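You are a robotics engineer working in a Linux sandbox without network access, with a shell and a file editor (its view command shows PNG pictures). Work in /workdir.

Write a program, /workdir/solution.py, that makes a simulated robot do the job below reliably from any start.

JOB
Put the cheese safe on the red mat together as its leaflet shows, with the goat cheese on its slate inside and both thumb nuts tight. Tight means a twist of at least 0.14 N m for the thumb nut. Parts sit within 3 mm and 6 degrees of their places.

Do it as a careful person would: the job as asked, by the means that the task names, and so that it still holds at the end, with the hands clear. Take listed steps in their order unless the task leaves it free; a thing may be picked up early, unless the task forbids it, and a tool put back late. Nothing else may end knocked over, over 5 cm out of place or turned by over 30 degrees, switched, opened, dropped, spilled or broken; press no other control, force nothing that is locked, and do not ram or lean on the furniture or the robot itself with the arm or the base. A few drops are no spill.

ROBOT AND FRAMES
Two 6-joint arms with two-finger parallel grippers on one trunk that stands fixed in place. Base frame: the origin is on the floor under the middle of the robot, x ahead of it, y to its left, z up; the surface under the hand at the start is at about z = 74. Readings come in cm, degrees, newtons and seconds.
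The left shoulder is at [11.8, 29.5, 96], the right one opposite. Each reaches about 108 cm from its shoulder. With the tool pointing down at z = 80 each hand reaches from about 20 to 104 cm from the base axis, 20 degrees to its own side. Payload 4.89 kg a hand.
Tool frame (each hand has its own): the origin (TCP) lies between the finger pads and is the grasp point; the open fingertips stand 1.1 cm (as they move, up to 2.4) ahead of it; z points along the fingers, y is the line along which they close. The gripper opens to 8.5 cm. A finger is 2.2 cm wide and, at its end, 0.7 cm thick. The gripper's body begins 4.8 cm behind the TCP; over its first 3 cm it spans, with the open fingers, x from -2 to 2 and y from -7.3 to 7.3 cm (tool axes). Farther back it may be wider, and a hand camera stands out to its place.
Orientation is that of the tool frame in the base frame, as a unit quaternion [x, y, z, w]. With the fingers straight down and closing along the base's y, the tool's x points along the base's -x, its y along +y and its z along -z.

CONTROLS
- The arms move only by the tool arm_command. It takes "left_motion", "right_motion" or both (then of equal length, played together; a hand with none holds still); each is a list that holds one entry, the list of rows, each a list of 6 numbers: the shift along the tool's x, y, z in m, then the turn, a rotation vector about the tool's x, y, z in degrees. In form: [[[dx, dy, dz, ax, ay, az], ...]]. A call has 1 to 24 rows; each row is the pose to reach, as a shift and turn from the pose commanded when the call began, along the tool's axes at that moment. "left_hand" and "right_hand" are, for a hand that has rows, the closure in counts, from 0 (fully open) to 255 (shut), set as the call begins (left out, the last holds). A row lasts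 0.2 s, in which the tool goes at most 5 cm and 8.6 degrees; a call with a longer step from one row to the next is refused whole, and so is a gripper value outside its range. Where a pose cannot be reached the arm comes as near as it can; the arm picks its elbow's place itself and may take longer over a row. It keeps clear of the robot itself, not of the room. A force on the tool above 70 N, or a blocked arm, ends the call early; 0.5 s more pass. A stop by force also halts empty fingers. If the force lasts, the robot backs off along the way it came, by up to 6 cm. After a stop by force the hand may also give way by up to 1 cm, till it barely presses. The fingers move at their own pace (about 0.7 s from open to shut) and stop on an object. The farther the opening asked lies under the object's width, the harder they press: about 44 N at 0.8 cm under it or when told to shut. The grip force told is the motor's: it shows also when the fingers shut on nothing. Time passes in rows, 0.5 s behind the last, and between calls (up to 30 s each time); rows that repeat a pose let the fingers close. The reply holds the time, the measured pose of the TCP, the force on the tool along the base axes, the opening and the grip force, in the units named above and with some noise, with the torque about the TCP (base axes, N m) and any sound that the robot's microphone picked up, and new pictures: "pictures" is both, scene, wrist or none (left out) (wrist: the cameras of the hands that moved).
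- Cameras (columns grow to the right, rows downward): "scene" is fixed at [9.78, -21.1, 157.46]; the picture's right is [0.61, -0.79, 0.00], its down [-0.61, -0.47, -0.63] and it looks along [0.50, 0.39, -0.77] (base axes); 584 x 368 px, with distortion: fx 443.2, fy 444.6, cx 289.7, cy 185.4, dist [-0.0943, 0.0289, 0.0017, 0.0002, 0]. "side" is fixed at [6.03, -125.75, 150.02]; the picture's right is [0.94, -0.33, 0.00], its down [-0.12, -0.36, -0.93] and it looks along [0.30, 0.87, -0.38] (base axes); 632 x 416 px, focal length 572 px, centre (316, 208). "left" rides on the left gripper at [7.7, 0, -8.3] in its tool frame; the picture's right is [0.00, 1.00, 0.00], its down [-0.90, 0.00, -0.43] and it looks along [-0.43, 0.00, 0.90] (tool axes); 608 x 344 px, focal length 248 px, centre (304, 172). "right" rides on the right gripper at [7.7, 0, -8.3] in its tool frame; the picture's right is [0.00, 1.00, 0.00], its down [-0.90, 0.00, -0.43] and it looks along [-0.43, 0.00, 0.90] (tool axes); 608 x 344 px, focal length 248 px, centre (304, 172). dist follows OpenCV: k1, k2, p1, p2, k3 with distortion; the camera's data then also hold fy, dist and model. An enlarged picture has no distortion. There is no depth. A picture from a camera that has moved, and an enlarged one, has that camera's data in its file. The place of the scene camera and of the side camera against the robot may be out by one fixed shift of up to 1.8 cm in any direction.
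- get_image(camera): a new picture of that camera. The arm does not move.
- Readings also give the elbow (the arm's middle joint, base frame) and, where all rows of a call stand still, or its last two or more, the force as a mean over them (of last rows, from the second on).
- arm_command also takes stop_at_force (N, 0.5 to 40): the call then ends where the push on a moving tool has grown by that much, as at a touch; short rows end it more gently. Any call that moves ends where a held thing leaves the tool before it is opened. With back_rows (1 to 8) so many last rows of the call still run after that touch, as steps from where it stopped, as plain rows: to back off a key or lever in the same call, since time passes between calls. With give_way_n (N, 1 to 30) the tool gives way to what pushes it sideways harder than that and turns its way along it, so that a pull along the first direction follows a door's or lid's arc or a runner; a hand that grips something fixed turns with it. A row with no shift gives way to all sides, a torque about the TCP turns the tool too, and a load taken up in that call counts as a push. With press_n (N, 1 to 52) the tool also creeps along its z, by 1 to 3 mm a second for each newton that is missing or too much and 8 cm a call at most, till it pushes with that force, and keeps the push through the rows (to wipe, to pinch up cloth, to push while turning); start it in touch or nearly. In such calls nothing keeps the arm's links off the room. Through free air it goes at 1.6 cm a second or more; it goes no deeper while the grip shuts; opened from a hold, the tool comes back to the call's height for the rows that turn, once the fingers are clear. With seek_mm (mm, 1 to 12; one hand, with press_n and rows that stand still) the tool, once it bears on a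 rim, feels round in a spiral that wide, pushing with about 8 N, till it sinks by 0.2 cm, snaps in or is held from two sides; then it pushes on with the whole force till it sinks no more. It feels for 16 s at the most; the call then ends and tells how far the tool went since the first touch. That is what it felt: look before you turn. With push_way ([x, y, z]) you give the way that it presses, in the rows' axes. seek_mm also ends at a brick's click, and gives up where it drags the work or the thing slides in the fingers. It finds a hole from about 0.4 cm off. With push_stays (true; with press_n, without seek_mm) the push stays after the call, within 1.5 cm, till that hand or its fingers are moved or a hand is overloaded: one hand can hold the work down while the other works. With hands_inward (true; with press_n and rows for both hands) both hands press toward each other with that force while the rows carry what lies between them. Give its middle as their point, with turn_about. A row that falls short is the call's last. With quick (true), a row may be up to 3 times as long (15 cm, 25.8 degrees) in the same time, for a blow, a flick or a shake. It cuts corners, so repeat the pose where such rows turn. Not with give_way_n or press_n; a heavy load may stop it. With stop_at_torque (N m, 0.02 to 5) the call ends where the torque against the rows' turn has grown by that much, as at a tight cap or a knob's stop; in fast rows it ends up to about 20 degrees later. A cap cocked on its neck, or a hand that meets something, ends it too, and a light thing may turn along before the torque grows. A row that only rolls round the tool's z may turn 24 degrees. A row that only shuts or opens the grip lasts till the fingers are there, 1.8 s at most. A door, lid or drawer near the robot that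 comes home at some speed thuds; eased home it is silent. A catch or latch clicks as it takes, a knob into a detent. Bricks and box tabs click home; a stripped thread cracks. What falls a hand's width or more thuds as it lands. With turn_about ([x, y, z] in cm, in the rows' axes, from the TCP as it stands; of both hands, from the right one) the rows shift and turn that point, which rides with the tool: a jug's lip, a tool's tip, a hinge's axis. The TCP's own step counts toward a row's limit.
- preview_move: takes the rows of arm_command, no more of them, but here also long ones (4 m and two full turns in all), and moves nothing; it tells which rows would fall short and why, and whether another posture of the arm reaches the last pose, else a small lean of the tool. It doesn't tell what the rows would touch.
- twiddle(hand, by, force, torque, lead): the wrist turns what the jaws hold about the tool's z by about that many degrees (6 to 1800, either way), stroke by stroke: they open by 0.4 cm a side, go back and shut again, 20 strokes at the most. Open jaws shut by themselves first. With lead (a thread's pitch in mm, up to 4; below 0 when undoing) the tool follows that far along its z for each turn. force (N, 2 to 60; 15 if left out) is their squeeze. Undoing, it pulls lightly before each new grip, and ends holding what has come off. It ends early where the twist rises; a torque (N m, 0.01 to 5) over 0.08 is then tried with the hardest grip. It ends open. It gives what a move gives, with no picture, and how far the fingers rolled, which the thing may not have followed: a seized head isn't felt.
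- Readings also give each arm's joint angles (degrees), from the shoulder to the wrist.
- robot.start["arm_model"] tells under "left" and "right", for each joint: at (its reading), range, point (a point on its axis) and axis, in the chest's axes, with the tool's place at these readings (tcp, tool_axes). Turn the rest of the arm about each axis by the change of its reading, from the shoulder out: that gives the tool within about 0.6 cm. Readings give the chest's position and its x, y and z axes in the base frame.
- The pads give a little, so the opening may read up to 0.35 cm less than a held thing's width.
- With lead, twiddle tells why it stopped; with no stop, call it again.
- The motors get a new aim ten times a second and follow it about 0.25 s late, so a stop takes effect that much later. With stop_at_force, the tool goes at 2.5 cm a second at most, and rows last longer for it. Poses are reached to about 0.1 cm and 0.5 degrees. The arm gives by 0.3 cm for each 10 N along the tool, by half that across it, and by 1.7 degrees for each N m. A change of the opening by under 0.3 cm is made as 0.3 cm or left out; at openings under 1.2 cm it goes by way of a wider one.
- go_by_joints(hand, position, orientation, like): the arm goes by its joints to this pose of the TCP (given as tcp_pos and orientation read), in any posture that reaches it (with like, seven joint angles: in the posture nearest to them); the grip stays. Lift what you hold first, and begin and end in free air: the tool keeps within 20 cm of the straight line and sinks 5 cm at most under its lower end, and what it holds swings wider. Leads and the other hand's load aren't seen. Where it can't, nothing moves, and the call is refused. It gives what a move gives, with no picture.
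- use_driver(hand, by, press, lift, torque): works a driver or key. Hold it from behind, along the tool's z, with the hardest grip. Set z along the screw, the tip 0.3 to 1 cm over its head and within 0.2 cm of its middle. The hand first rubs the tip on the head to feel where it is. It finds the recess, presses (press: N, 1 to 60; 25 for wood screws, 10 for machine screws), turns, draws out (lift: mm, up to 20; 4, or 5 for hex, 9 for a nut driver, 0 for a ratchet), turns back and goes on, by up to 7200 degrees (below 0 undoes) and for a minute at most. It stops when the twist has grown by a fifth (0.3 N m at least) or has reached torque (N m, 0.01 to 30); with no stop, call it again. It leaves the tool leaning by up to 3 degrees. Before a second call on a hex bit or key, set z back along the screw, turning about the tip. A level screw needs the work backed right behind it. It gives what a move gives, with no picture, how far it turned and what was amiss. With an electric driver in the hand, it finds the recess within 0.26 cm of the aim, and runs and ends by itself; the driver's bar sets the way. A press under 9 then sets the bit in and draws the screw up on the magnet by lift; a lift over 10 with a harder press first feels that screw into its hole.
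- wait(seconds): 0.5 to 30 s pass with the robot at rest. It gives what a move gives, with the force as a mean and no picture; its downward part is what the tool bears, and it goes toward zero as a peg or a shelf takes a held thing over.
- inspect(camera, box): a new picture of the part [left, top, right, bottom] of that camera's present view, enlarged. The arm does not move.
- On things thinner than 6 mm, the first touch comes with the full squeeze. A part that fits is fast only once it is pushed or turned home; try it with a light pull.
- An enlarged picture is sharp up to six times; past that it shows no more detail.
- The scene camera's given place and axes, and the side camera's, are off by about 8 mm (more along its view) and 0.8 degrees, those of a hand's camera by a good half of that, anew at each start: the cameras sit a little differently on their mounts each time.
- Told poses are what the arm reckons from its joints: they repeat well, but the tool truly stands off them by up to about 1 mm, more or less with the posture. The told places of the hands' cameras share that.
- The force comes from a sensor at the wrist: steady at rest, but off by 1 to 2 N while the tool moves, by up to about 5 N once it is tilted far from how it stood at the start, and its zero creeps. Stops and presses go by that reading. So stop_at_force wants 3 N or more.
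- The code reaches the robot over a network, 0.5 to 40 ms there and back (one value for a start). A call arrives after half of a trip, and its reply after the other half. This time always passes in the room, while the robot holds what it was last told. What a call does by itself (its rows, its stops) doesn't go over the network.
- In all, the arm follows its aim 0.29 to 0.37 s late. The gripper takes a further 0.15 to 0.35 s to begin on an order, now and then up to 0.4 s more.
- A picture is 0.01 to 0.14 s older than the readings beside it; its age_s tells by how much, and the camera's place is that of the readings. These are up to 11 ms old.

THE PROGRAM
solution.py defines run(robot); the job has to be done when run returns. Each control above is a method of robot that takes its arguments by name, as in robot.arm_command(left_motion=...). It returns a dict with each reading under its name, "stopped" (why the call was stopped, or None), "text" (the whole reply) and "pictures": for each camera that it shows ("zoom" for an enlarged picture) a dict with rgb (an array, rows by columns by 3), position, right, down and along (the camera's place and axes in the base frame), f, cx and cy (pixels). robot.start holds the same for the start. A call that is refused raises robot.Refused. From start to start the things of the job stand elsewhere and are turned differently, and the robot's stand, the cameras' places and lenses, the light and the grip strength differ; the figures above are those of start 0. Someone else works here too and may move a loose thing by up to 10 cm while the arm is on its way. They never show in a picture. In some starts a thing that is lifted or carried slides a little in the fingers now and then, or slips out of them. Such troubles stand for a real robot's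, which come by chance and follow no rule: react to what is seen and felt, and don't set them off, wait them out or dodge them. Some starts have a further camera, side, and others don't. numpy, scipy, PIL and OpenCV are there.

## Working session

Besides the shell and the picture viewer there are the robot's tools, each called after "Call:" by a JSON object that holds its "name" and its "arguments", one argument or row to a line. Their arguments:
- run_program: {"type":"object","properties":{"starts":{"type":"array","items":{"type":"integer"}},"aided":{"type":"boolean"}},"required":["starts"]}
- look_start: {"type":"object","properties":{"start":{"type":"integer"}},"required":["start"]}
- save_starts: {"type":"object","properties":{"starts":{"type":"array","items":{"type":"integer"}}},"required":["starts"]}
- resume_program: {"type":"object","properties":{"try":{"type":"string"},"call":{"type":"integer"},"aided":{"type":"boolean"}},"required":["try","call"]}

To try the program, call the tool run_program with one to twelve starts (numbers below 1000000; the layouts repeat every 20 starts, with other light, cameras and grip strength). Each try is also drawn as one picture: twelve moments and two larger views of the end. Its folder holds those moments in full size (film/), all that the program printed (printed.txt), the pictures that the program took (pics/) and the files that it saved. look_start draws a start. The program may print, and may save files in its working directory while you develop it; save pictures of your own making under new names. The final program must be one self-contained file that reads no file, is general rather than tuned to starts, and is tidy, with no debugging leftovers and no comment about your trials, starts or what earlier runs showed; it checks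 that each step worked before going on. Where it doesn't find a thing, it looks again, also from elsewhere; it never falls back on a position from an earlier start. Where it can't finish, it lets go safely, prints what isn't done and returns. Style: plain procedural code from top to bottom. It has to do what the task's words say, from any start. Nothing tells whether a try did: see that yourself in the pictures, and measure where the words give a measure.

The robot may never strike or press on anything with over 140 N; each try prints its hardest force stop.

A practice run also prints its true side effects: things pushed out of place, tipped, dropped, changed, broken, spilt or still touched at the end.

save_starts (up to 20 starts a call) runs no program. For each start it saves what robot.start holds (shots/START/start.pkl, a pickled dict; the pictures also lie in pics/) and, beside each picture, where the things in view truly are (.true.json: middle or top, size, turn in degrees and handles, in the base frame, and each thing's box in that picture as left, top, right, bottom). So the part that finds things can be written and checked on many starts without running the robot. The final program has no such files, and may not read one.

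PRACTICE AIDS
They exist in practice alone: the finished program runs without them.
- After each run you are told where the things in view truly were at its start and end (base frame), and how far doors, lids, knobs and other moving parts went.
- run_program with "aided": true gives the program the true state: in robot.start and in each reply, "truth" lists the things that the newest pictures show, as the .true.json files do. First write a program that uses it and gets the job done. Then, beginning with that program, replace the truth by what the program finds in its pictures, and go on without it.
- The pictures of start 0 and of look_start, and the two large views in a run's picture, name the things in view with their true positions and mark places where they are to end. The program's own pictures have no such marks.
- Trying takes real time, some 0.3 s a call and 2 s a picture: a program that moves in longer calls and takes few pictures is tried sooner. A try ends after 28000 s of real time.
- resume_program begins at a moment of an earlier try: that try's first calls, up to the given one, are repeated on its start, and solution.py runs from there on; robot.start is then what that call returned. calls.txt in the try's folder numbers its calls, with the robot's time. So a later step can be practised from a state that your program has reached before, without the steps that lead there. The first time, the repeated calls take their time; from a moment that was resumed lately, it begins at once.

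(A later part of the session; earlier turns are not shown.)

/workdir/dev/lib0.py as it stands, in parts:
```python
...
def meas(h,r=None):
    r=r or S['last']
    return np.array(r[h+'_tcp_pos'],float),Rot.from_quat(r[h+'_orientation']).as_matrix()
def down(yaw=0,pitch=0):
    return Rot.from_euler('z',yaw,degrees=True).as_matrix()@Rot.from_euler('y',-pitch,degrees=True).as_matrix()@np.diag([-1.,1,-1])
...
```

View /workdir/start0/pics/000_right.png

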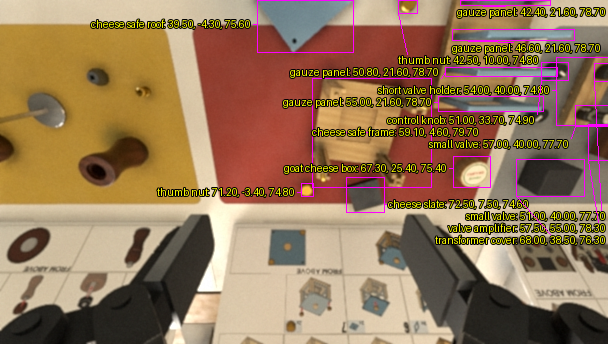

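View /workdir/start0/pics/000_scene.png

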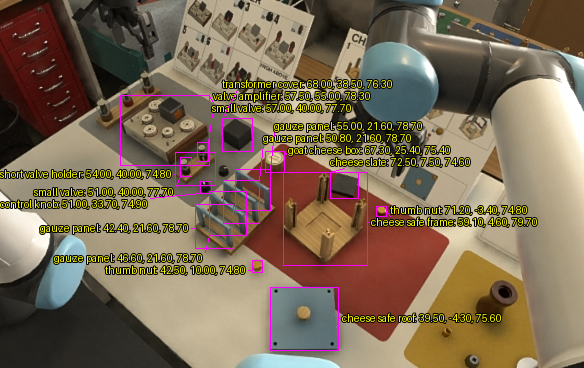

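```bash
cd /workdir; ls runs/003_start0 runs/004_start0 | head -150; cat dev/mont.py
```

```text
runs/003_start0:
calls.txt
film
film.png
leaf.pkl
leaf.png
leaf0.pkl
leaf0.png
leaf1.pkl
leaf1.png
leaf2.pkl
leaf2.png
leaf3.pkl
leaf3.png
leaf4.pkl
leaf4.png
leaf5.pkl
leaf5.png
leaf6.pkl
leaf6.png
leaf7.pkl
leaf7.png
pics
post0.pkl
post0.png
post1.pkl
post1.png
post2.pkl
post2.png
post3.pkl
post3.png
post4.pkl
post4.png
post5.pkl
post5.png
postw0.pkl
postw0.png
postw1.pkl
postw1.png
postw2.pkl
postw2.png
postw3.pkl
postw3.png
postw4.pkl
postw4.png
postw5.pkl
postw5.png
printed.txt
solution.py

runs/004_start0:
calls.txt
ch0.pkl
ch0.png
ch0z.pkl
ch0z.png
ch1.pkl
ch1.png
ch1z.pkl
ch1z.png
ch2.pkl
ch2.png
ch2z.pkl
ch2z.png
fi0.pkl
fi0.png
fi0z.pkl
fi0z.png
fi120.pkl
fi120.png
fi120z.pkl
fi120z.png
fi180.pkl
fi180.png
fi180z.pkl
fi180z.png
fi220.pkl
fi220.png
fi220z.pkl
fi220z.png
fi255.pkl
fi255.png
fi255z.pkl
fi255z.png
fi60.pkl
fi60.png
fi60z.pkl
fi60z.png
film
film.png
fr0.pkl
fr0.png
fr0z.pkl
fr0z.png
fr1.pkl
fr1.png
fr1z.pkl
fr1z.png
fr2.pkl
fr2.png
fr2z.pkl
fr2z.png
fr3.pkl
fr3.png
fr3z.pkl
fr3z.png
fr4.pkl
fr4.png
fr4z.pkl
fr4z.png
fr5.pkl
fr5.png
fr5z.pkl
fr5z.png
fr6.pkl
fr6.png
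fr6z.pkl
fr6z.png
fr7.pkl
fr7.png
fr7z.pkl
fr7z.png
fr8.pkl
fr8.png
fr8z.pkl
fr8z.png
fr9.pkl
fr9.png
fr9z.pkl
fr9z.png
lfr0.pkl
lfr0.png
lfr0z.pkl
lfr0z.png
lfr1.pkl
lfr1.png
lfr1z.pkl
lfr1z.png
lfr2.pkl
lfr2.png
lfr2z.pkl
lfr2z.png
lfr3.pkl
lfr3.png
lfr3z.pkl
lfr3z.png
lfr4.pkl
lfr4.png
lfr4z.pkl
lfr4z.png
import sys,cv2,numpy as np
out=sys.argv[1]; cols=int(sys.argv[2]); fs=sys.argv[3:]
ims=[cv2.imread(f) for f in fs]
h=max(i.shape[0] for i in ims); w=max(i.shape[1] for i in ims)
rows=(len(ims)+cols-1)//cols
M=np.zeros((rows*h,cols*w,3),np.uint8)
for k,i in enumerate(ims): M[k//cols*h:k//cols*h+i.shape[0],k%cols*w:k%cols*w+i.shape[1]]=i
cv2.imwrite(out,M)
```

```bash
cd /workdir/runs/004_start0; python ../../dev/mont.py /workdir/pics/m1.png 3 fr0.png fr0z.png fr3z.png ro0z.png ro3z.png nu0z.png pa0z.png pa1z.png sl0z.png ch0z.png fi180.png fi255.png; cd ../003_start0;  python ../../dev/mont.py /workdir/pics/m2.png 3 post0.png post1.png post2.png post3.png post4.png post5.png; cat /workdir/runs/004_start0/solution.py | tail -40
```

```text
    return r
def view(h,name,P,dist,yaw,tilt,zr=None):
    p,R=aim(h,P,dist,yaw,tilt)
    z=max(S[h][0][2],p[2],96)
    move(h,[*S[h][0][:2],z]); yawto(h,[*p[:2],z],yaw,tilt-25.54)
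    r=move(h,p,R,hold=4,pictures='wrist'); c=rec(name,h,r)
    Rm=meas(h)[1]
    print(name,np.round(meas(h)[0]-p,2),np.round(Rot.from_matrix(Rm@R.T).as_rotvec(degrees=True),2),np.round(Rm.T@(c['position']-meas(h)[0]),3),r[h+'_joint angles'])
    if zr: zrec(name+'z',h,c,P,zr)
def run(robot):
    init(robot)
    h='right'; k=0
    for yaw in(-7,83,173,-7,-97):
        for dist,tilt in((24,25.5),(33,12)):
            view(h,f'fr{k}',[59.1,4.6,81],dist,yaw,tilt,9); k+=1
    k=0
    for yaw in(-97,-7,83,173):
        for dist,tilt in((22,25.5),(28,5)):
            view(h,f'ro{k}',[39.5,-4.3,75],dist,yaw,tilt,8); k+=1
    for k,yaw in enumerate((170,90,0)):
        view(h,f'nu{k}',[42.5,10,75],28,yaw,25.5,2.5)
    for k,yaw in enumerate((0,60,-40)):
        view(h,f'pa{k}',[46.6,21.6,81],24,yaw,25.5,8)
    for k,yaw in enumerate((-40,0,60)):
        view(h,f'sl{k}',[72.5,7.5,75],28,yaw,15.5,4.5)
    move(h,[*S[h][0][:2],100]); yawto(h,[36,-25,100],0)
    yawto(h,[30,-25,82],0)
    for g in(0,60,120,180,220,255):
        r=move(h,S[h][0],hold=7,right_hand=g,pictures='wrist'); c=rec(f'fi{g}',h,r)
        print(g,r['right_opening'])
        z=robot.inspect(camera=h,box=[160,170,448,333])['pictures']['zoom']; z['reading']=c['reading']; z['hand']=h; save(f'fi{g}z',z)
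    move(h,[40,-40,100],right_hand=0)
    h='left'; k=0
    for yaw in(-7,83,-7,-97,-187):
        for dist,tilt in((24,25.5),(33,12)):
            view(h,f'lfr{k}',[59.1,4.6,81],dist,yaw,tilt,9); k+=1
    for k,yaw in enumerate((-90,0,60)):
        view(h,f'ch{k}',[67.3,25.4,76],26,yaw,25.5,4)
    for k,yaw in enumerate((90,0,-90)):
        view(h,f'lpa{k}',[50.8,21.6,81],22,yaw,25.5,8)
```

View /workdir/pics/m1.png

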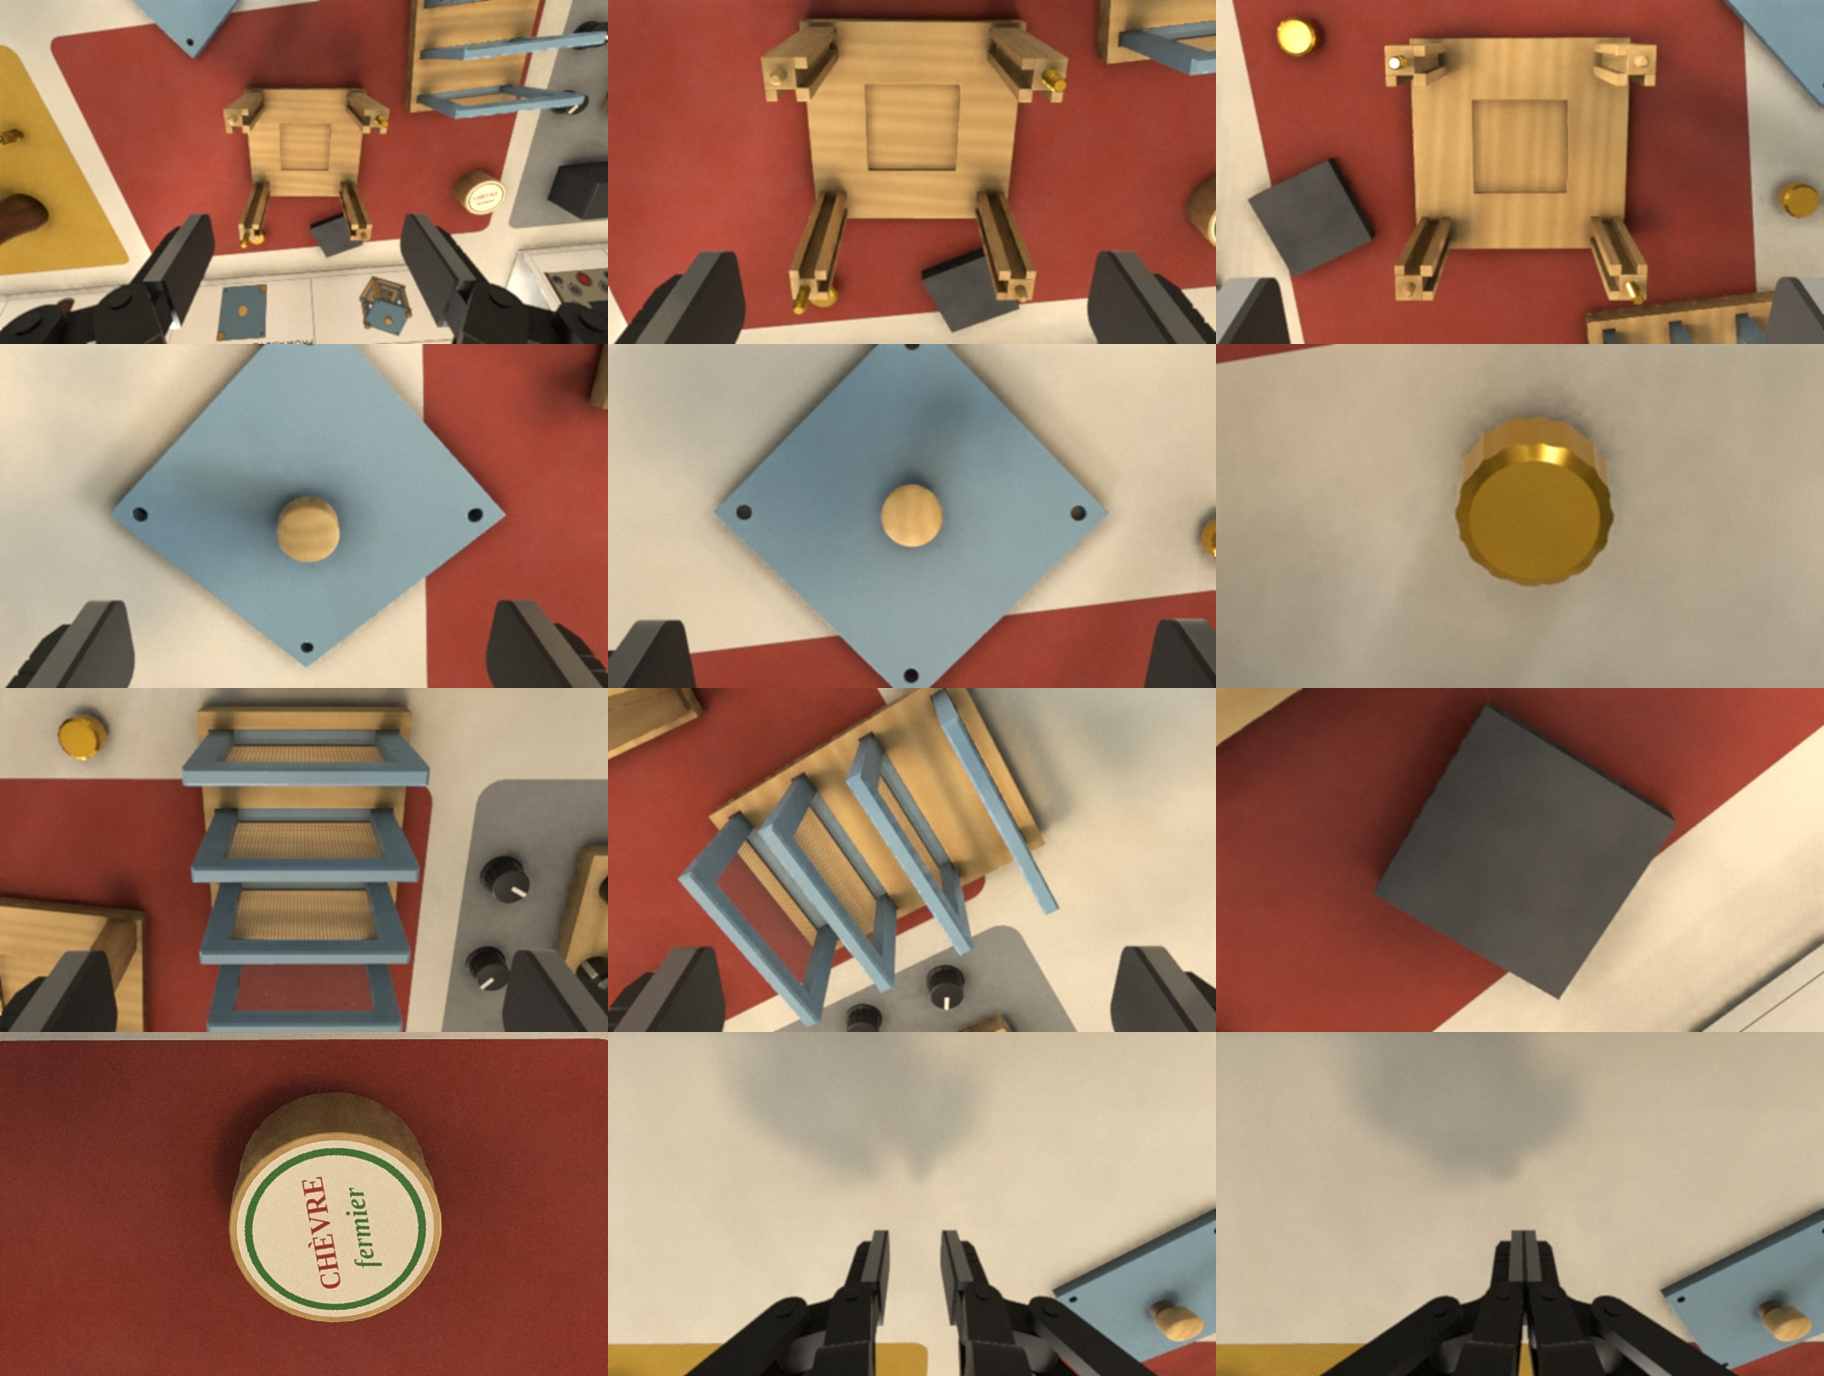

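View /workdir/pics/m2.png

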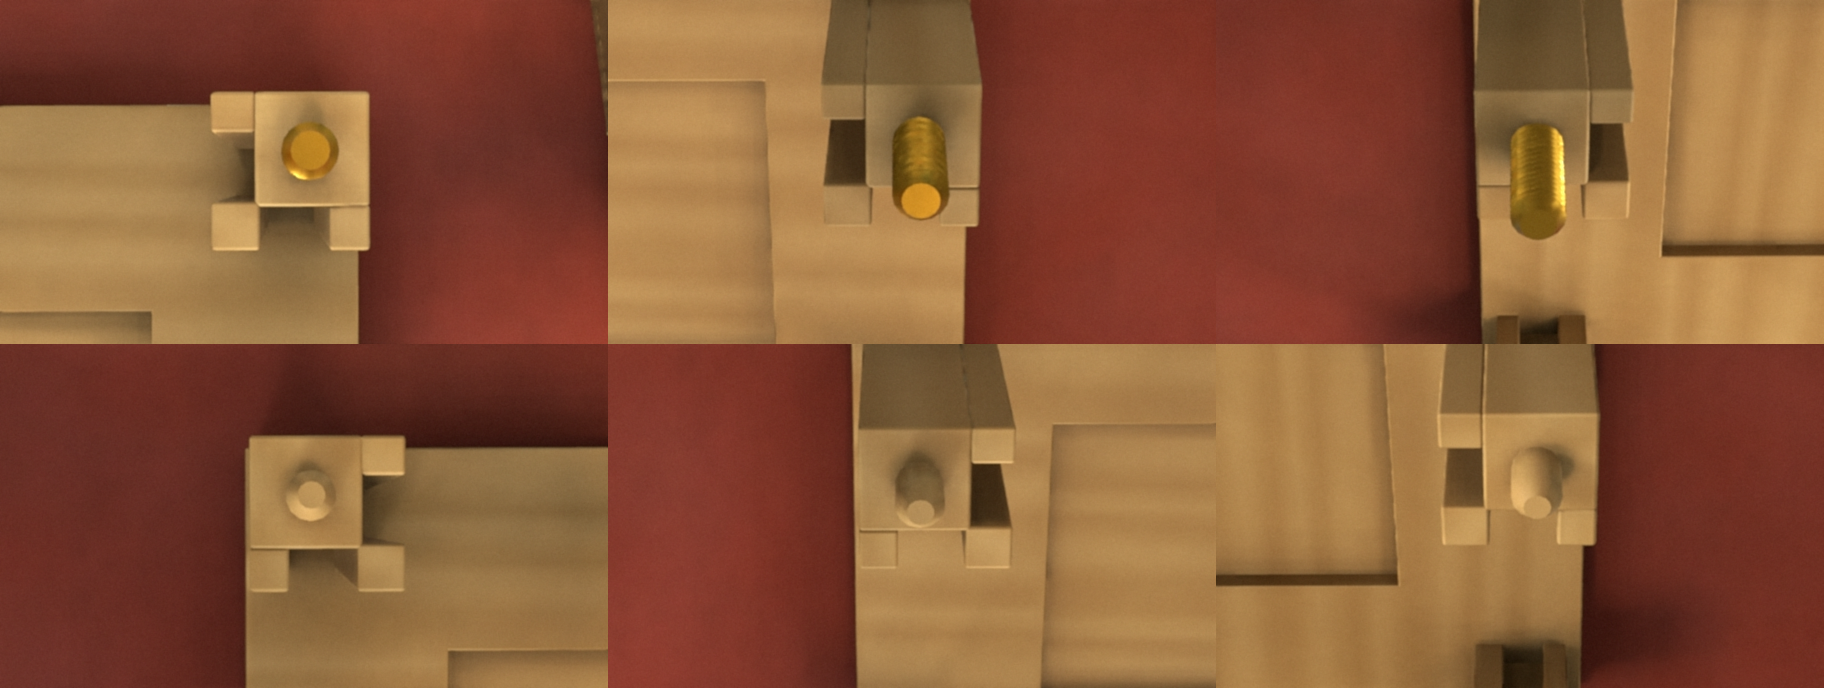

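```bash
mkdir -p /workdir/src && cd /workdir/src && cat > a_base.py <<'EOF'
"""Puts the cheese safe together: slate, cheese, four gauze panels, roof and two thumb nuts.

Lengths are in cm, angles in degrees, and a pose is a 4 x 4 matrix. A part's origin is the middle of its foot.
"""
from itertools import product
from types import SimpleNamespace

import cv2
import numpy as np
from numpy.linalg import inv, norm
from scipy.spatial.transform import Rotation


# ---------------------------------------------------------------- poses

def shift(x=0.0, y=0.0, z=0.0):
    pose = np.eye(4)
    pose[:3, 3] = x, y, z
    return pose


def turn(x=0.0, y=0.0, z=0.0):
    pose = np.eye(4)
    pose[:3, :3] = Rotation.from_rotvec([x, y, z], degrees=True).as_matrix()
    return pose


def from_vector(vector):
    return shift(*vector[:3]) @ turn(*vector[3:])


def to_vector(pose):
    return np.r_[pose[:3, 3], Rotation.from_matrix(pose[:3, :3]).as_rotvec(degrees=True)]


def apply(pose, points):
    return np.asarray(points, float) @ pose[:3, :3].T + pose[:3, 3]


def yaw_of(pose):
    return np.degrees(np.arctan2(pose[1, 0] - pose[0, 1], pose[0, 0] + pose[1, 1]))


def wrap(angle, period=360):
    return (angle + period / 2) % period - period / 2


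def apart(one, other):
    return norm(one[:2, 3] - other[:2, 3])


def at_height(pose, z):
    return shift(z=z - pose[2, 3]) @ pose


# ---------------------------------------------------------------- the robot

TABLE = 74.0
TRAVEL_HEIGHT = 98.5
DOWN = turn(y=180)
CAMERA = shift(7.7, 0, -8.3) @ turn(y=-25.54) @ turn(z=90)
OPEN = 8.5


def tips_ahead(opening):
    """How far the fingertips stand ahead of the TCP."""
    return np.interp(opening, [1.1, 2.5, 4.5, 6.5, 8.5], [2.43, 2.39, 2.18, 1.75, 1.1])


def finger_boxes(opening):
    inner, tip = opening / 2, tips_ahead(opening)
    half = [box(-1.25, 1.25, inner - 0.15, inner + 1.3, -2.0, tip + 0.15),
            box(-2.1, 2.1, inner - 0.15, inner + 3.0, -5.0, tip - 3.4),
            box(-2.1, 2.1, 0, 7.3, -9.0, -3.0)]
    return np.array(half + [moved_box(turn(z=180), b) for b in half])


# ---------------------------------------------------------------- the parts
# An edge sample is a point, the edge's direction and the extents of the two faces that meet there.

def box(x0, x1, y0, y1, z0, z1):
    return np.array([[x0, y0, z0], [x1, y1, z1]], float)


def slab(half_x, half_y, z0, z1):
    return box(-half_x, half_x, -half_y, half_y, z0, z1)


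def moved_box(pose, corners):
    return np.sort(apply(pose, corners), axis=0)


def box_edges(corners, most=16):
    size, samples = corners[1] - corners[0], []
    for axis, end_a, end_b in product(range(3), (0, 1), (0, 1)):
        along, a, b = np.roll(np.diag(size), -axis, axis=0)
        count = int(np.clip(size[axis] / 0.2, 2, most))
        for s in (np.arange(count) + 1) / (count + 1) if size[axis] else ():
            point = corners[0] + s * along + end_a * a + end_b * b
            samples.append([point, along / size[axis], a * (1 - 2 * end_a), b * (1 - 2 * end_b)])
    return np.array(samples)


def ring_edges(radius, z, count, x=0.0, y=0.0):
    angles = np.linspace(0, 2 * np.pi, count, endpoint=False)
    out = np.c_[np.cos(angles), np.sin(angles), np.zeros(count)]
    return np.stack([radius * out + (x, y, z), np.cross((0, 0, 1), out), 0 * out, 0 * out], axis=1)


def make_part(name, solids, edges, **facts):
    return SimpleNamespace(name=name, solids=np.array(solids), edges=np.vstack(edges), **facts)


QUARTERS = (0, 90, 180, 270)
POST = 5.45
POST_TOP = 9.8
STUD_TOP = 11.4
ROOF_PLATE = 0.8
CORNERS = [(POST, POST), (-POST, POST), (-POST, -POST), (POST, -POST)]
BASE = slab(6.4, 6.4, 0, 1.2)
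POSTS = [moved_box(turn(z=quarter), piece) for quarter in QUARTERS for piece in (
    box(4.8, 6.1, 4.8, 6.1, 1.2, POST_TOP), box(4.3, 4.85, 4.3, 4.85, 1.2, POST_TOP),
    box(4.3, 4.8, 5.65, 6.1, 1.2, POST_TOP), box(5.65, 6.1, 4.3, 4.8, 1.2, POST_TOP))]
PINS = [moved_box(shift(x, y), slab(0.33, 0.33, POST_TOP, STUD_TOP)) for x, y in CORNERS]

FRAME = make_part(
    'frame', [BASE] + POSTS + PINS,
    [box_edges(BASE, 24), box_edges(slab(2.86, 2.86, 1.2, 1.2), 6)] + [box_edges(b, 7) for b in POSTS],
    period=90, top=STUD_TOP)
SLATE = make_part(
    'slate', [slab(2.8, 2.8, 0, 1.3)], [box_edges(slab(2.8, 2.8, 0, 1.3), 20)],
    period=90, top=1.3, width=5.6, gape=7.0, squeeze=0.8, tips=0.62)
CHEESE = make_part(
    'cheese', [slab(1.7, 1.7, 0, 2.8)], [ring_edges(radius, 2.8, 36) for radius in (1.85, 2.02, 2.38)],
    period=0, top=2.8, width=4.75, gape=6.4, squeeze=0.3, tips=1.0)
PANEL = make_part(
    'panel', [slab(4.75, 0.35, 0, 8.5)],
    [box_edges(slab(4.75, 0.35, 0, 8.5), 24)] + [box_edges(box(-3.6, 3.6, y, y, 1.15, 7.35), 4) for y in (-0.35, 0.35)],
    period=180, top=8.5, width=0.7, gape=2.6, squeeze=0.7, tips=6.9)
ROOF = make_part(
    'roof', [slab(6.4, 6.4, 0, ROOF_PLATE), slab(1.3, 1.3, ROOF_PLATE, 3.2)],
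    [box_edges(slab(6.4, 6.4, 0, ROOF_PLATE), 24)] + [ring_edges(0.34, ROOF_PLATE, 12, x, y) for x, y in CORNERS],
    period=90, top=3.2, width=2.6, gape=4.6, squeeze=0.8, tips=1.4)
NUT = make_part(
    'thumb nut', [slab(0.7, 0.7, 0, 1.4)], [ring_edges(0.9, 1.6, 32), ring_edges(1.08, 1.4, 32)],
    period=0, top=1.6, width=2.16, gape=3.8, squeeze=0.8, tips=0.45)
EOF
cat > b_arm.py <<'EOF'


# ---------------------------------------------------------------- moving an arm

def new_hand(robot, name):
    hand = SimpleNamespace(robot=robot, name=name, side=1 if name == 'left' else -1, drift=np.zeros(3),
                           mount=np.eye(4), lens=robot.start['pictures'][name], table=TABLE, part=None, grip=None)
    note(hand, robot.start)
    return hand


def note(hand, reply):
    """Takes over the hand's readings."""
    hand.tool = shift(*(reply[hand.name + '_tcp_pos'] + hand.drift))
    hand.tool[:3, :3] = Rotation.from_quat(reply[hand.name + '_orientation']).as_matrix()
    hand.opening = reply[hand.name + '_opening']
    hand.reply = reply
    return reply


def arm_plane(hand, tool):
    """The heading of the plane in which the arm folds at this pose, and the reach that it has to spare."""
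    x, y, z = apply(tool, (0, 0, -24.2)) - (6, 42 * hand.side, 96)
    distance = max(np.hypot(x, y), 14)
    heading = np.degrees(np.arctan2(y, x) + hand.side * np.arcsin(13.3 / distance))
    return heading, 81.7 - np.hypot(np.sqrt(distance ** 2 - 13.3 ** 2) - 10, z)


def spare_reach(hand, tool):
    return arm_plane(hand, tool)[1]


def wrist_roll(hand, tool):
    return wrap(yaw_of(tool @ DOWN) - arm_plane(hand, tool)[0])


def play(hand, poses, **options):
    rows = [to_vector(inv(hand.tool) @ pose) / (100, 100, 100, 1, 1, 1) for pose in poses]
    return note(hand, hand.robot.arm_command(**{hand.name + '_motion': [np.array(rows).tolist()]}, **options))


def line(hand, goal, step):
    """Poses on the straight way to the goal. The wrist never rolls through the end of its range."""
    start = hand.tool
    yaw0, yaw1 = (arm_plane(hand, pose)[0] + wrist_roll(hand, pose) for pose in (start, goal))
    lean = to_vector(inv(turn(z=-yaw0) @ start) @ turn(z=-yaw1) @ goal)[3:]
    way = goal[:3, 3] - start[:3, 3]
    count = int(max(norm(way) / step, (abs(yaw1 - yaw0) + norm(lean)) / 8)) + 1
    poses = []
    for s in np.arange(1, count + 1) / count:
        poses.append(turn(z=s * (yaw1 - yaw0)) @ start @ turn(*(s * lean)))
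        poses[-1][:3, 3] = start[:3, 3] + s * way
    return poses


def move(hand, goal, step=4.0, **options):
    """Moves straight to the goal. Tells whether it got there without being stopped."""
    for _ in range(12):
        poses = line(hand, goal, step)
        last = len(poses) <= 21
        if play(hand, poses + [goal] * 2 if last else poses[:20], **options)['stopped']:
            return False
        if last:
            return norm(hand.tool[:3, 3] - goal[:3, 3]) < 0.6
    return False


def travel(hand, goal):
    """Goes to the goal over the top of everything on the table."""
    if apart(hand.tool, goal) > 1.5 or norm(to_vector(inv(hand.tool) @ goal)[3:]) > 10:
        if hand.tool[2, 3] < TRAVEL_HEIGHT - 0.5:
            move(hand, at_height(hand.tool, TRAVEL_HEIGHT), 2.5)
        if goal[2, 3] < TRAVEL_HEIGHT - 0.5:
            move(hand, at_height(goal, TRAVEL_HEIGHT))
    return move(hand, goal, 3.0)


def settle(hand, goal, points, within):
    """Lands on the goal again and again until the points (tool axes) are that near their places, seen from above."""
    for attempt in range(16):
        miss = apply(goal, points) - apply(hand.tool, points)
        if norm(miss[:, :2], axis=1).max() < within * (1 + attempt / 10) and abs(miss[:, 2].mean()) < 0.15:
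            return
        angle = 2.4 * attempt
        aside = shift(0.3 * np.cos(angle), 0.3 * np.sin(angle), 0.4) @ goal @ turn(np.sin(angle), np.cos(angle), 1.5)
        play(hand, [aside, aside, goal, goal, goal])


def lower(hand, z, step, force=4.0):
    """Goes straight down to that height, or until it touches. Tells whether it got there."""
    return move(hand, at_height(hand.tool, z), step, stop_at_force=force)


def set_fingers(hand, opening):
    counts = int(np.clip(round((OPEN - opening) * 30), 0, 255))
    play(hand, [hand.tool] * 6, **{hand.name + '_hand': counts})


def park(hand):
    travel(hand, shift(38, 48 * hand.side, 106) @ DOWN)
EOF
cat > c_see.py <<'EOF'


# ---------------------------------------------------------------- measuring in pictures

def look(hand, points=None):
    """A picture of the hand's camera; with points, an enlarged one of the region that they span."""
    if points is None:
        reply = hand.robot.get_image(camera=hand.name)
        picture = reply['pictures'][hand.name]
    else:
        height, width = hand.lens['rgb'].shape[:2]
        spots = project(hand.lens, apply(inv(hand.tool @ CAMERA @ hand.mount), points))
        half = np.clip(np.ptp(spots, axis=0) / 2 + 4, (width / 12, height / 12), (width / 2, height / 2))
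        middle = np.clip((spots.min(0) + spots.max(0)) / 2, half, (width, height) - half)
        reply = hand.robot.inspect(camera=hand.name, box=[int(v) for v in (*(middle - half), *(middle + half))])
        picture = reply['pictures']['zoom']
    told = shift(*picture['position'])
    told[:3, :3] = Rotation.from_matrix(np.c_[picture['right'], picture['down'], picture['along']]).as_matrix()
    tool = told @ inv(CAMERA)
    hand.drift = tool[:3, 3] - reply[hand.name + '_tcp_pos']
    note(hand, reply)
    return SimpleNamespace(lens=picture, told=told, pose=told @ hand.mount, tool=tool,
                           image=cv2.GaussianBlur(picture['rgb'].astype(np.float32), (0, 0), 0.7),
                           blinds=[(tool, finger_boxes(hand.opening))])


def project(lens, points):
    """Pixels of points that are given in the camera's axes."""
    return lens['f'] * points[..., :2] / np.maximum(points[..., 2:], 0.5) + (lens['cx'], lens['cy'])


def sample(image, spots):
    spots = (spots - 0.5).astype(np.float32)
    return cv2.remap(image, spots[..., 0], spots[..., 1], cv2.INTER_CUBIC, borderMode=cv2.BORDER_REPLICATE)


def in_sight(view, points, blinds=(), margin=3):
    """Which points lie in the picture with none of the blinds, each a pose and its boxes, in front of them."""
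    spots = project(view.lens, apply(inv(view.pose), points))
    seen = ((spots > margin) & (spots < np.array(view.image.shape[1::-1]) - margin)).all(axis=1)
    for pose, boxes in [*view.blinds, *blinds]:
        local = apply(inv(pose), points)[:, None]
        ray = apply(inv(pose), view.pose[:3, 3]) - local + 1e-9
        near, far = (boxes[:, 0] + 0.012 - local) / ray, (boxes[:, 1] - 0.012 - local) / ray
        enter, leave = np.minimum(near, far).max(axis=2), np.maximum(near, far).min(axis=2)
        seen &= ~((leave > np.maximum(enter, 0)) & (enter < 1)).any(axis=1)
    return seen


def visible_edges(view, part, pose, blinds=()):
    """The part's edge points that show clearly, their pixels and normals, and the pixels to a cm there."""
    edges = part.edges[in_sight(view, apply(pose, part.edges[:, 0]), [(pose, part.solids), *blinds])]
    to_camera = inv(view.pose) @ pose
    spots, ahead, beyond_a, beyond_b = (project(view.lens, apply(to_camera, edges[:, 0] + offset))
                                        for offset in (0, 0.01 * edges[:, 1], edges[:, 2], edges[:, 3]))
    normals = (ahead - spots)[:, ::-1] * (1, -1) / (norm(ahead - spots, axis=1, keepdims=True) + 1e-9)
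    clear = np.ones(len(edges), bool)
    to_eye = inv(to_camera)[:3, 3] - edges[:, 0]
    for beyond, inward in ((beyond_a, edges[:, 3]), (beyond_b, edges[:, 2])):
        faces_us = (inward * to_eye).sum(axis=1) < 0
        clear &= ~(faces_us & (abs(((beyond - spots) * normals).sum(axis=1)) < 3))
    scale = view.lens['f'] / apply(to_camera, edges[:, 0])[:, 2]
    return edges[clear, 0], spots[clear], normals[clear], scale[clear]


def match_edges(view, part, pose, span, blinds):
    """Pairs each visible edge point with the best edge in the picture within span (cm) across it."""
    points, spots, normals, scale = visible_edges(view, part, pose, blinds)
    if len(points) < 5:
        return None
    reach = np.maximum(span * scale, 1.5)
    steps = np.arange(-np.ceil(reach.max()) - 2, np.ceil(reach.max()) + 2.1, 0.5)
    across = spots[:, None] + steps[:, None] * normals[:, None]
    profile = sum(sample(view.image, across + k * normals[:, None, ::-1] * (1, -1)) for k in (-1.5, 0, 1.5)) / 3
    slope, steps = norm(profile[:, 2:] - profile[:, :-2], axis=2), steps[2:-2]
    before, here, after = slope[:, :-2], slope[:, 1:-1], slope[:, 2:]
    peaks = here * ((here >= before) & (here > after) & (abs(steps) <= reach[:, None]))
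    best = np.arange(len(points)), (peaks * np.exp(-(steps / reach[:, None]) ** 2)).argmax(axis=1)
    bend = np.minimum(before[best] - 2 * here[best] + after[best], -1e-6)
    offset = steps[best[1]] + np.clip(0.25 * (before[best] - after[best]) / bend, -0.5, 0.5)
    return SimpleNamespace(view=view, points=points, spots=spots + offset[:, None] * normals, normals=normals,
                           scale=scale, weight=np.clip((peaks[best] - 3) / 12, 0, 1))


def edge_errors(match, camera, pose):
    spots = project(match.view.lens, apply(inv(camera) @ pose, match.points))
    return ((spots - match.spots) * match.normals).sum(axis=1) / match.scale


def solve(matches, errors_of, values, slack, span):
    """Robust least squares. The values are expected at zero, give or take their slack."""
    trust = np.concatenate([m.weight * 30 / max(len(m.points), 100) / (0.015 ** 2 + (0.4 / m.scale) ** 2)
                            for m in matches])
    prior = np.diag(1 / np.square(slack))
    errors = errors_of(values)
    slopes = np.array([errors_of(values + 1e-4 * unit) - errors for unit in np.eye(len(values))]).T / 1e-4
    change = np.zeros(len(values))
    for _ in range(6):
        weighted = slopes.T * trust / (1 + ((errors + slopes @ change) / (0.35 * span)) ** 2)
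        change = -np.linalg.solve(weighted @ slopes + prior, weighted @ errors + prior @ values)
    return values + change


def fit(views, part, guess, slack, blinds=(), spans=(0.35, 0.2, 0.1, 0.06, 0.06)):
    """Lays the part's edges on those in the pictures. Gives its pose, the share of edges found, and the matches."""
    values = np.zeros(6)
    for span in spans:
        matches = [match_edges(view, part, guess @ from_vector(values), span, blinds) for view in views]
        matches = [match for match in matches if match]
        if not matches:
            return guess, 0.0, []
        values = solve(matches, lambda v: np.concatenate(
            [edge_errors(m, m.view.pose, guess @ from_vector(v)) for m in matches]), values, slack, span)
    pose = guess @ from_vector(values)
    found = [(m.weight > 0.15) & (abs(edge_errors(m, m.view.pose, pose)) < 0.03 + 0.5 / m.scale) for m in matches]
    return pose, np.concatenate(found).mean(), matches


def edge_field(view, blur):
    """For each pixel, how clearly an edge runs near it, with twice its normal's angle as the phase."""
    dx, dy = (cv2.Sobel(view.image, cv2.CV_32F, *order, scale=1 / 8) for order in ((1, 0), (0, 1)))
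    field = np.dstack([(dx * dx - dy * dy).sum(2), 2 * (dx * dy).sum(2)]) / ((dx * dx + dy * dy).sum(2) + 50)[..., None]
    field = cv2.GaussianBlur(field, (0, 0), blur)
    return field[..., 0] + 1j * field[..., 1]


def seek(view, part, guess, radius, swing, blinds=(), step=0.2):
    """Tries all shifts and turns of the guess within radius and swing, and gives the one whose edges fit best."""
    pixels = step * view.lens['f'] / max(apply(inv(view.pose), guess[:3, 3])[2], 5)
    field = edge_field(view, max(0.5 * pixels, 0.6))
    ticks = step * np.arange(-round(radius / step), round(radius / step) + 1)
    offsets = np.array([(x, y, 0) for x, y in product(ticks, ticks) if np.hypot(x, y) <= radius + 0.01])
    stride = np.degrees(1.5 * step / abs(part.edges[:, 0, :2]).max())
    turns = int(min(swing, part.period / 2) / stride + 0.5)
    best = -1.0, guess
    for yaw in stride * np.arange(-turns, turns + 1):
        pose = guess @ turn(z=yaw)
        points, _, normals, _ = visible_edges(view, part, pose, blinds)
        if len(points) < 5:
            continue
        few = slice(None, None, len(points) // 200 + 1)
        spots = project(view.lens, apply(inv(view.pose) @ pose, points[few] + offsets[:, None])).astype(int)
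        seen = field[spots[..., 1].clip(0, field.shape[0] - 1), spots[..., 0].clip(0, field.shape[1] - 1)]
        scores = (seen * (normals[few, 0] - 1j * normals[few, 1]) ** 2).real.mean(axis=1)
        if scores.max() > best[0]:
            best = scores.max(), pose @ shift(*offsets[scores.argmax()])
    return best[1]


def outline(part, pose, margin=0.0):
    """The corners of a box round the part."""
    low, high = part.edges[:, 0].min(axis=0) - margin, part.edges[:, 0].max(axis=0) + margin
    return apply(pose, list(product(*zip(low, high))))


def eye_pose(target, distance, yaw, slant):
    """The tool's pose from which the camera looks at the target, slanting away from straight down."""
    camera = shift(*target) @ turn(z=yaw) @ turn(y=-slant) @ DOWN @ shift(z=-distance) @ turn(z=90)
    return camera @ inv(CAMERA)
EOF
cat > /workdir/dev/t1.py <<'EOF'
import sys,pickle,time
src=''.join(open('/workdir/src/'+f).read() for f in('a_base.py','b_arm.py','c_see.py'))
exec(src)
np.set_printoptions(precision=3,suppress=True,linewidth=200)
def load(f,mount=np.eye(4)):
    p=pickle.load(open(f,'rb'))
    told=shift(*p['position']); told[:3,:3]=Rotation.from_matrix(np.c_[p['right'],p['down'],p['along']]).as_matrix()
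    tool=told@inv(CAMERA)
    return SimpleNamespace(lens=p,told=told,pose=told@mount,tool=tool,image=cv2.GaussianBlur(p['rgb'].astype(np.float32),(0,0),0.7),blinds=[(tool,finger_boxes(p['reading'][p['hand']+'_opening']))])
def draw(m,pose,k=2):
    im=cv2.resize(m.view.lens['rgb'][:,:,::-1],None,fx=k,fy=k,interpolation=cv2.INTER_CUBIC)
    u=project(m.view.lens,apply(inv(m.view.pose)@pose,m.points)); e=edge_errors(m,m.view.pose,pose)
    ok=(m.weight>0.15)&(abs(e)<0.03+0.5/m.scale)
    for p,o in zip(u,ok): cv2.circle(im,(int((p[0]*k-.5)*16),int((p[1]*k-.5)*16)),18,(0,255,0) if o else (255,0,255),-1,cv2.LINE_AA,4)
    return im
if __name__=='__main__':
  print(CAMERA)
  for pre in('fr','lfr'):
    g=shift(59.6,4.1,74)@turn(z=-94); ms=[]; ims=[]
    for i in range(10):
        v=load(f'/workdir/runs/004_start0/{pre}{i}z.pkl'); t=time.time()
        p=seek(v,FRAME,g,2,8); t1=time.time()
        p,sh,m=fit([v],FRAME,p,(1,1,1,.5,.5,5)); ms+=m
        print(to_vector(p),round(sh,2),len(m[0].points),round(t1-t,2),round(time.time()-t1,2))
        ims.append(draw(m[0],p))
    val=np.zeros(12)
    for span in(1,.3,.1,.06):
        val=solve(ms,lambda v:np.concatenate([edge_errors(m,m.view.told@from_vector(v[6:]),g@from_vector(v[:6])) for m in ms]),val,(2,2,.1,.1,.1,10,.5,.5,.5,.5,.5,.5),span)
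    print(to_vector(g@from_vector(val[:6])),val[6:])
    for m in ms:
        m.view.pose=m.view.told@from_vector(val[6:])
        p,sh,_=fit([m.view],FRAME,g@from_vector(val[:6]),(1,1,.03,.05,.05,5)); print(to_vector(inv(g@from_vector(val[:6]))@p),round(sh,2))
  cv2.imwrite('/workdir/pics/t1.png',np.vstack(ims[:2]))
EOF
cd /workdir; python dev/t1.py
```

```text
[[ 0.    -0.902 -0.431  7.7  ]
 [ 1.     0.     0.     0.   ]
 [ 0.    -0.431  0.902 -8.3  ]
 [ 0.     0.     0.     1.   ]]
[ 58.636   4.613  74.51   -0.165  -0.388 -96.962] 0.88 473 0.08 0.04
[ 58.824   4.537  74.621  -0.176  -0.424 -96.89 ] 0.91 451 0.09 0.04
[ 58.977   4.032  74.502   0.357  -0.117 -96.971] 0.89 473 0.08 0.04
[ 59.07    4.165  74.635   0.359  -0.124 -96.894] 0.92 438 0.07 0.03
[ 59.546   4.362  74.504   0.016   0.332 -96.987] 0.89 470 0.07 0.04
[ 59.412   4.443  74.617   0.076   0.337 -96.893] 0.92 437 0.07 0.03
[ 58.639   4.614  74.503  -0.126  -0.382 -96.965] 0.85 472 0.07 0.04
[ 58.802   4.534  74.65   -0.158  -0.417 -96.894] 0.93 451 0.08 0.03
[ 59.22    4.954  74.517  -0.378   0.034 -96.985] 0.85 474 0.08 0.04
[ 59.155   4.802  74.669  -0.373   0.079 -96.932] 0.94 498 0.08 0.04
[ 59.108   4.489  74.001  -0.022  -0.04  -96.821] [-0.243  0.312  0.678  0.207  0.349 -0.012]
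[-0.003 -0.006 -0.001 -0.003 -0.003  0.021] 0.88
[-0.009  0.024 -0.001 -0.001 -0.002  0.025] 0.91
[ 0.002 -0.006 -0.004  0.001  0.001  0.009] 0.88
[ 0.018  0.016  0.004 -0.002  0.002  0.012] 0.91
[ 0.002 -0.018 -0.004 -0.003 -0.004 -0.013] 0.89
[-0.001  0.007  0.001  0.004 -0.002  0.013] 0.93
[-0.    -0.004 -0.003 -0.003  0.001  0.013] 0.86
[-0.001  0.004  0.007 -0.    -0.001  0.016] 0.93
[-0.001 -0.012  0.002 -0.    -0.001 -0.013] 0.85
[-0.003  0.002  0.011 -0.     0.003 -0.037] 0.93
[ 59.516   5.354  74.226   0.423  -0.048 -96.573] 0.93 507 0.07 0.04
[ 59.588   5.396  74.14    0.403   0.02  -96.63 ] 0.95 502 0.06 0.04
[ 58.545   5.087  74.188   0.056   0.278 -96.596] 0.93 504 0.06 0.04
[ 58.504   5.131  74.146  -0.034   0.302 -96.647] 0.95 502 0.06 0.04
[ 59.517   5.365  74.208   0.378  -0.024 -96.58 ] 0.92 509 0.06 0.04
[ 59.595   5.399  74.157   0.372   0.016 -96.653] 0.94 502 0.06 0.03
[ 59.776   4.411  74.207   0.053  -0.374 -96.607] 0.92 516 0.06 0.04
[ 59.849   4.341  74.154   0.105  -0.419 -96.658] 0.91 500 0.07 0.04
[ 58.831   4.115  74.165  -0.336  -0.106 -96.57 ] 0.93 511 0.06 0.03
[ 58.771   4.061  74.129  -0.363  -0.125 -96.634] 0.95 503 0.07 0.04
[ 59.177   4.735  74.037   0.029  -0.058 -96.743] [-0.491 -0.206  0.037  0.191 -0.324  0.032]
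[0.004 0.002 0.014 0.007 0.001 0.003] 0.93
[ 0.007  0.006 -0.002 -0.001  0.001  0.016] 0.94
[-0.006 -0.015 -0.004  0.004  0.003 -0.01 ] 0.94
[ 0.01  -0.003  0.001  0.001 -0.001 -0.003] 0.96
[-0.007  0.001  0.005  0.001 -0.001 -0.003] 0.92
[ 0.002  0.016  0.003 -0.002 -0.002 -0.007] 0.94
[-0.01  -0.02   0.005 -0.002  0.001 -0.027] 0.92
[-0.008  0.003  0.003  0.001  0.001 -0.014] 0.92
[-0.002 -0.    -0.014  0.001 -0.002  0.003] 0.93
[ 0.004  0.002 -0.004 -0.    -0.002  0.01 ] 0.95
```

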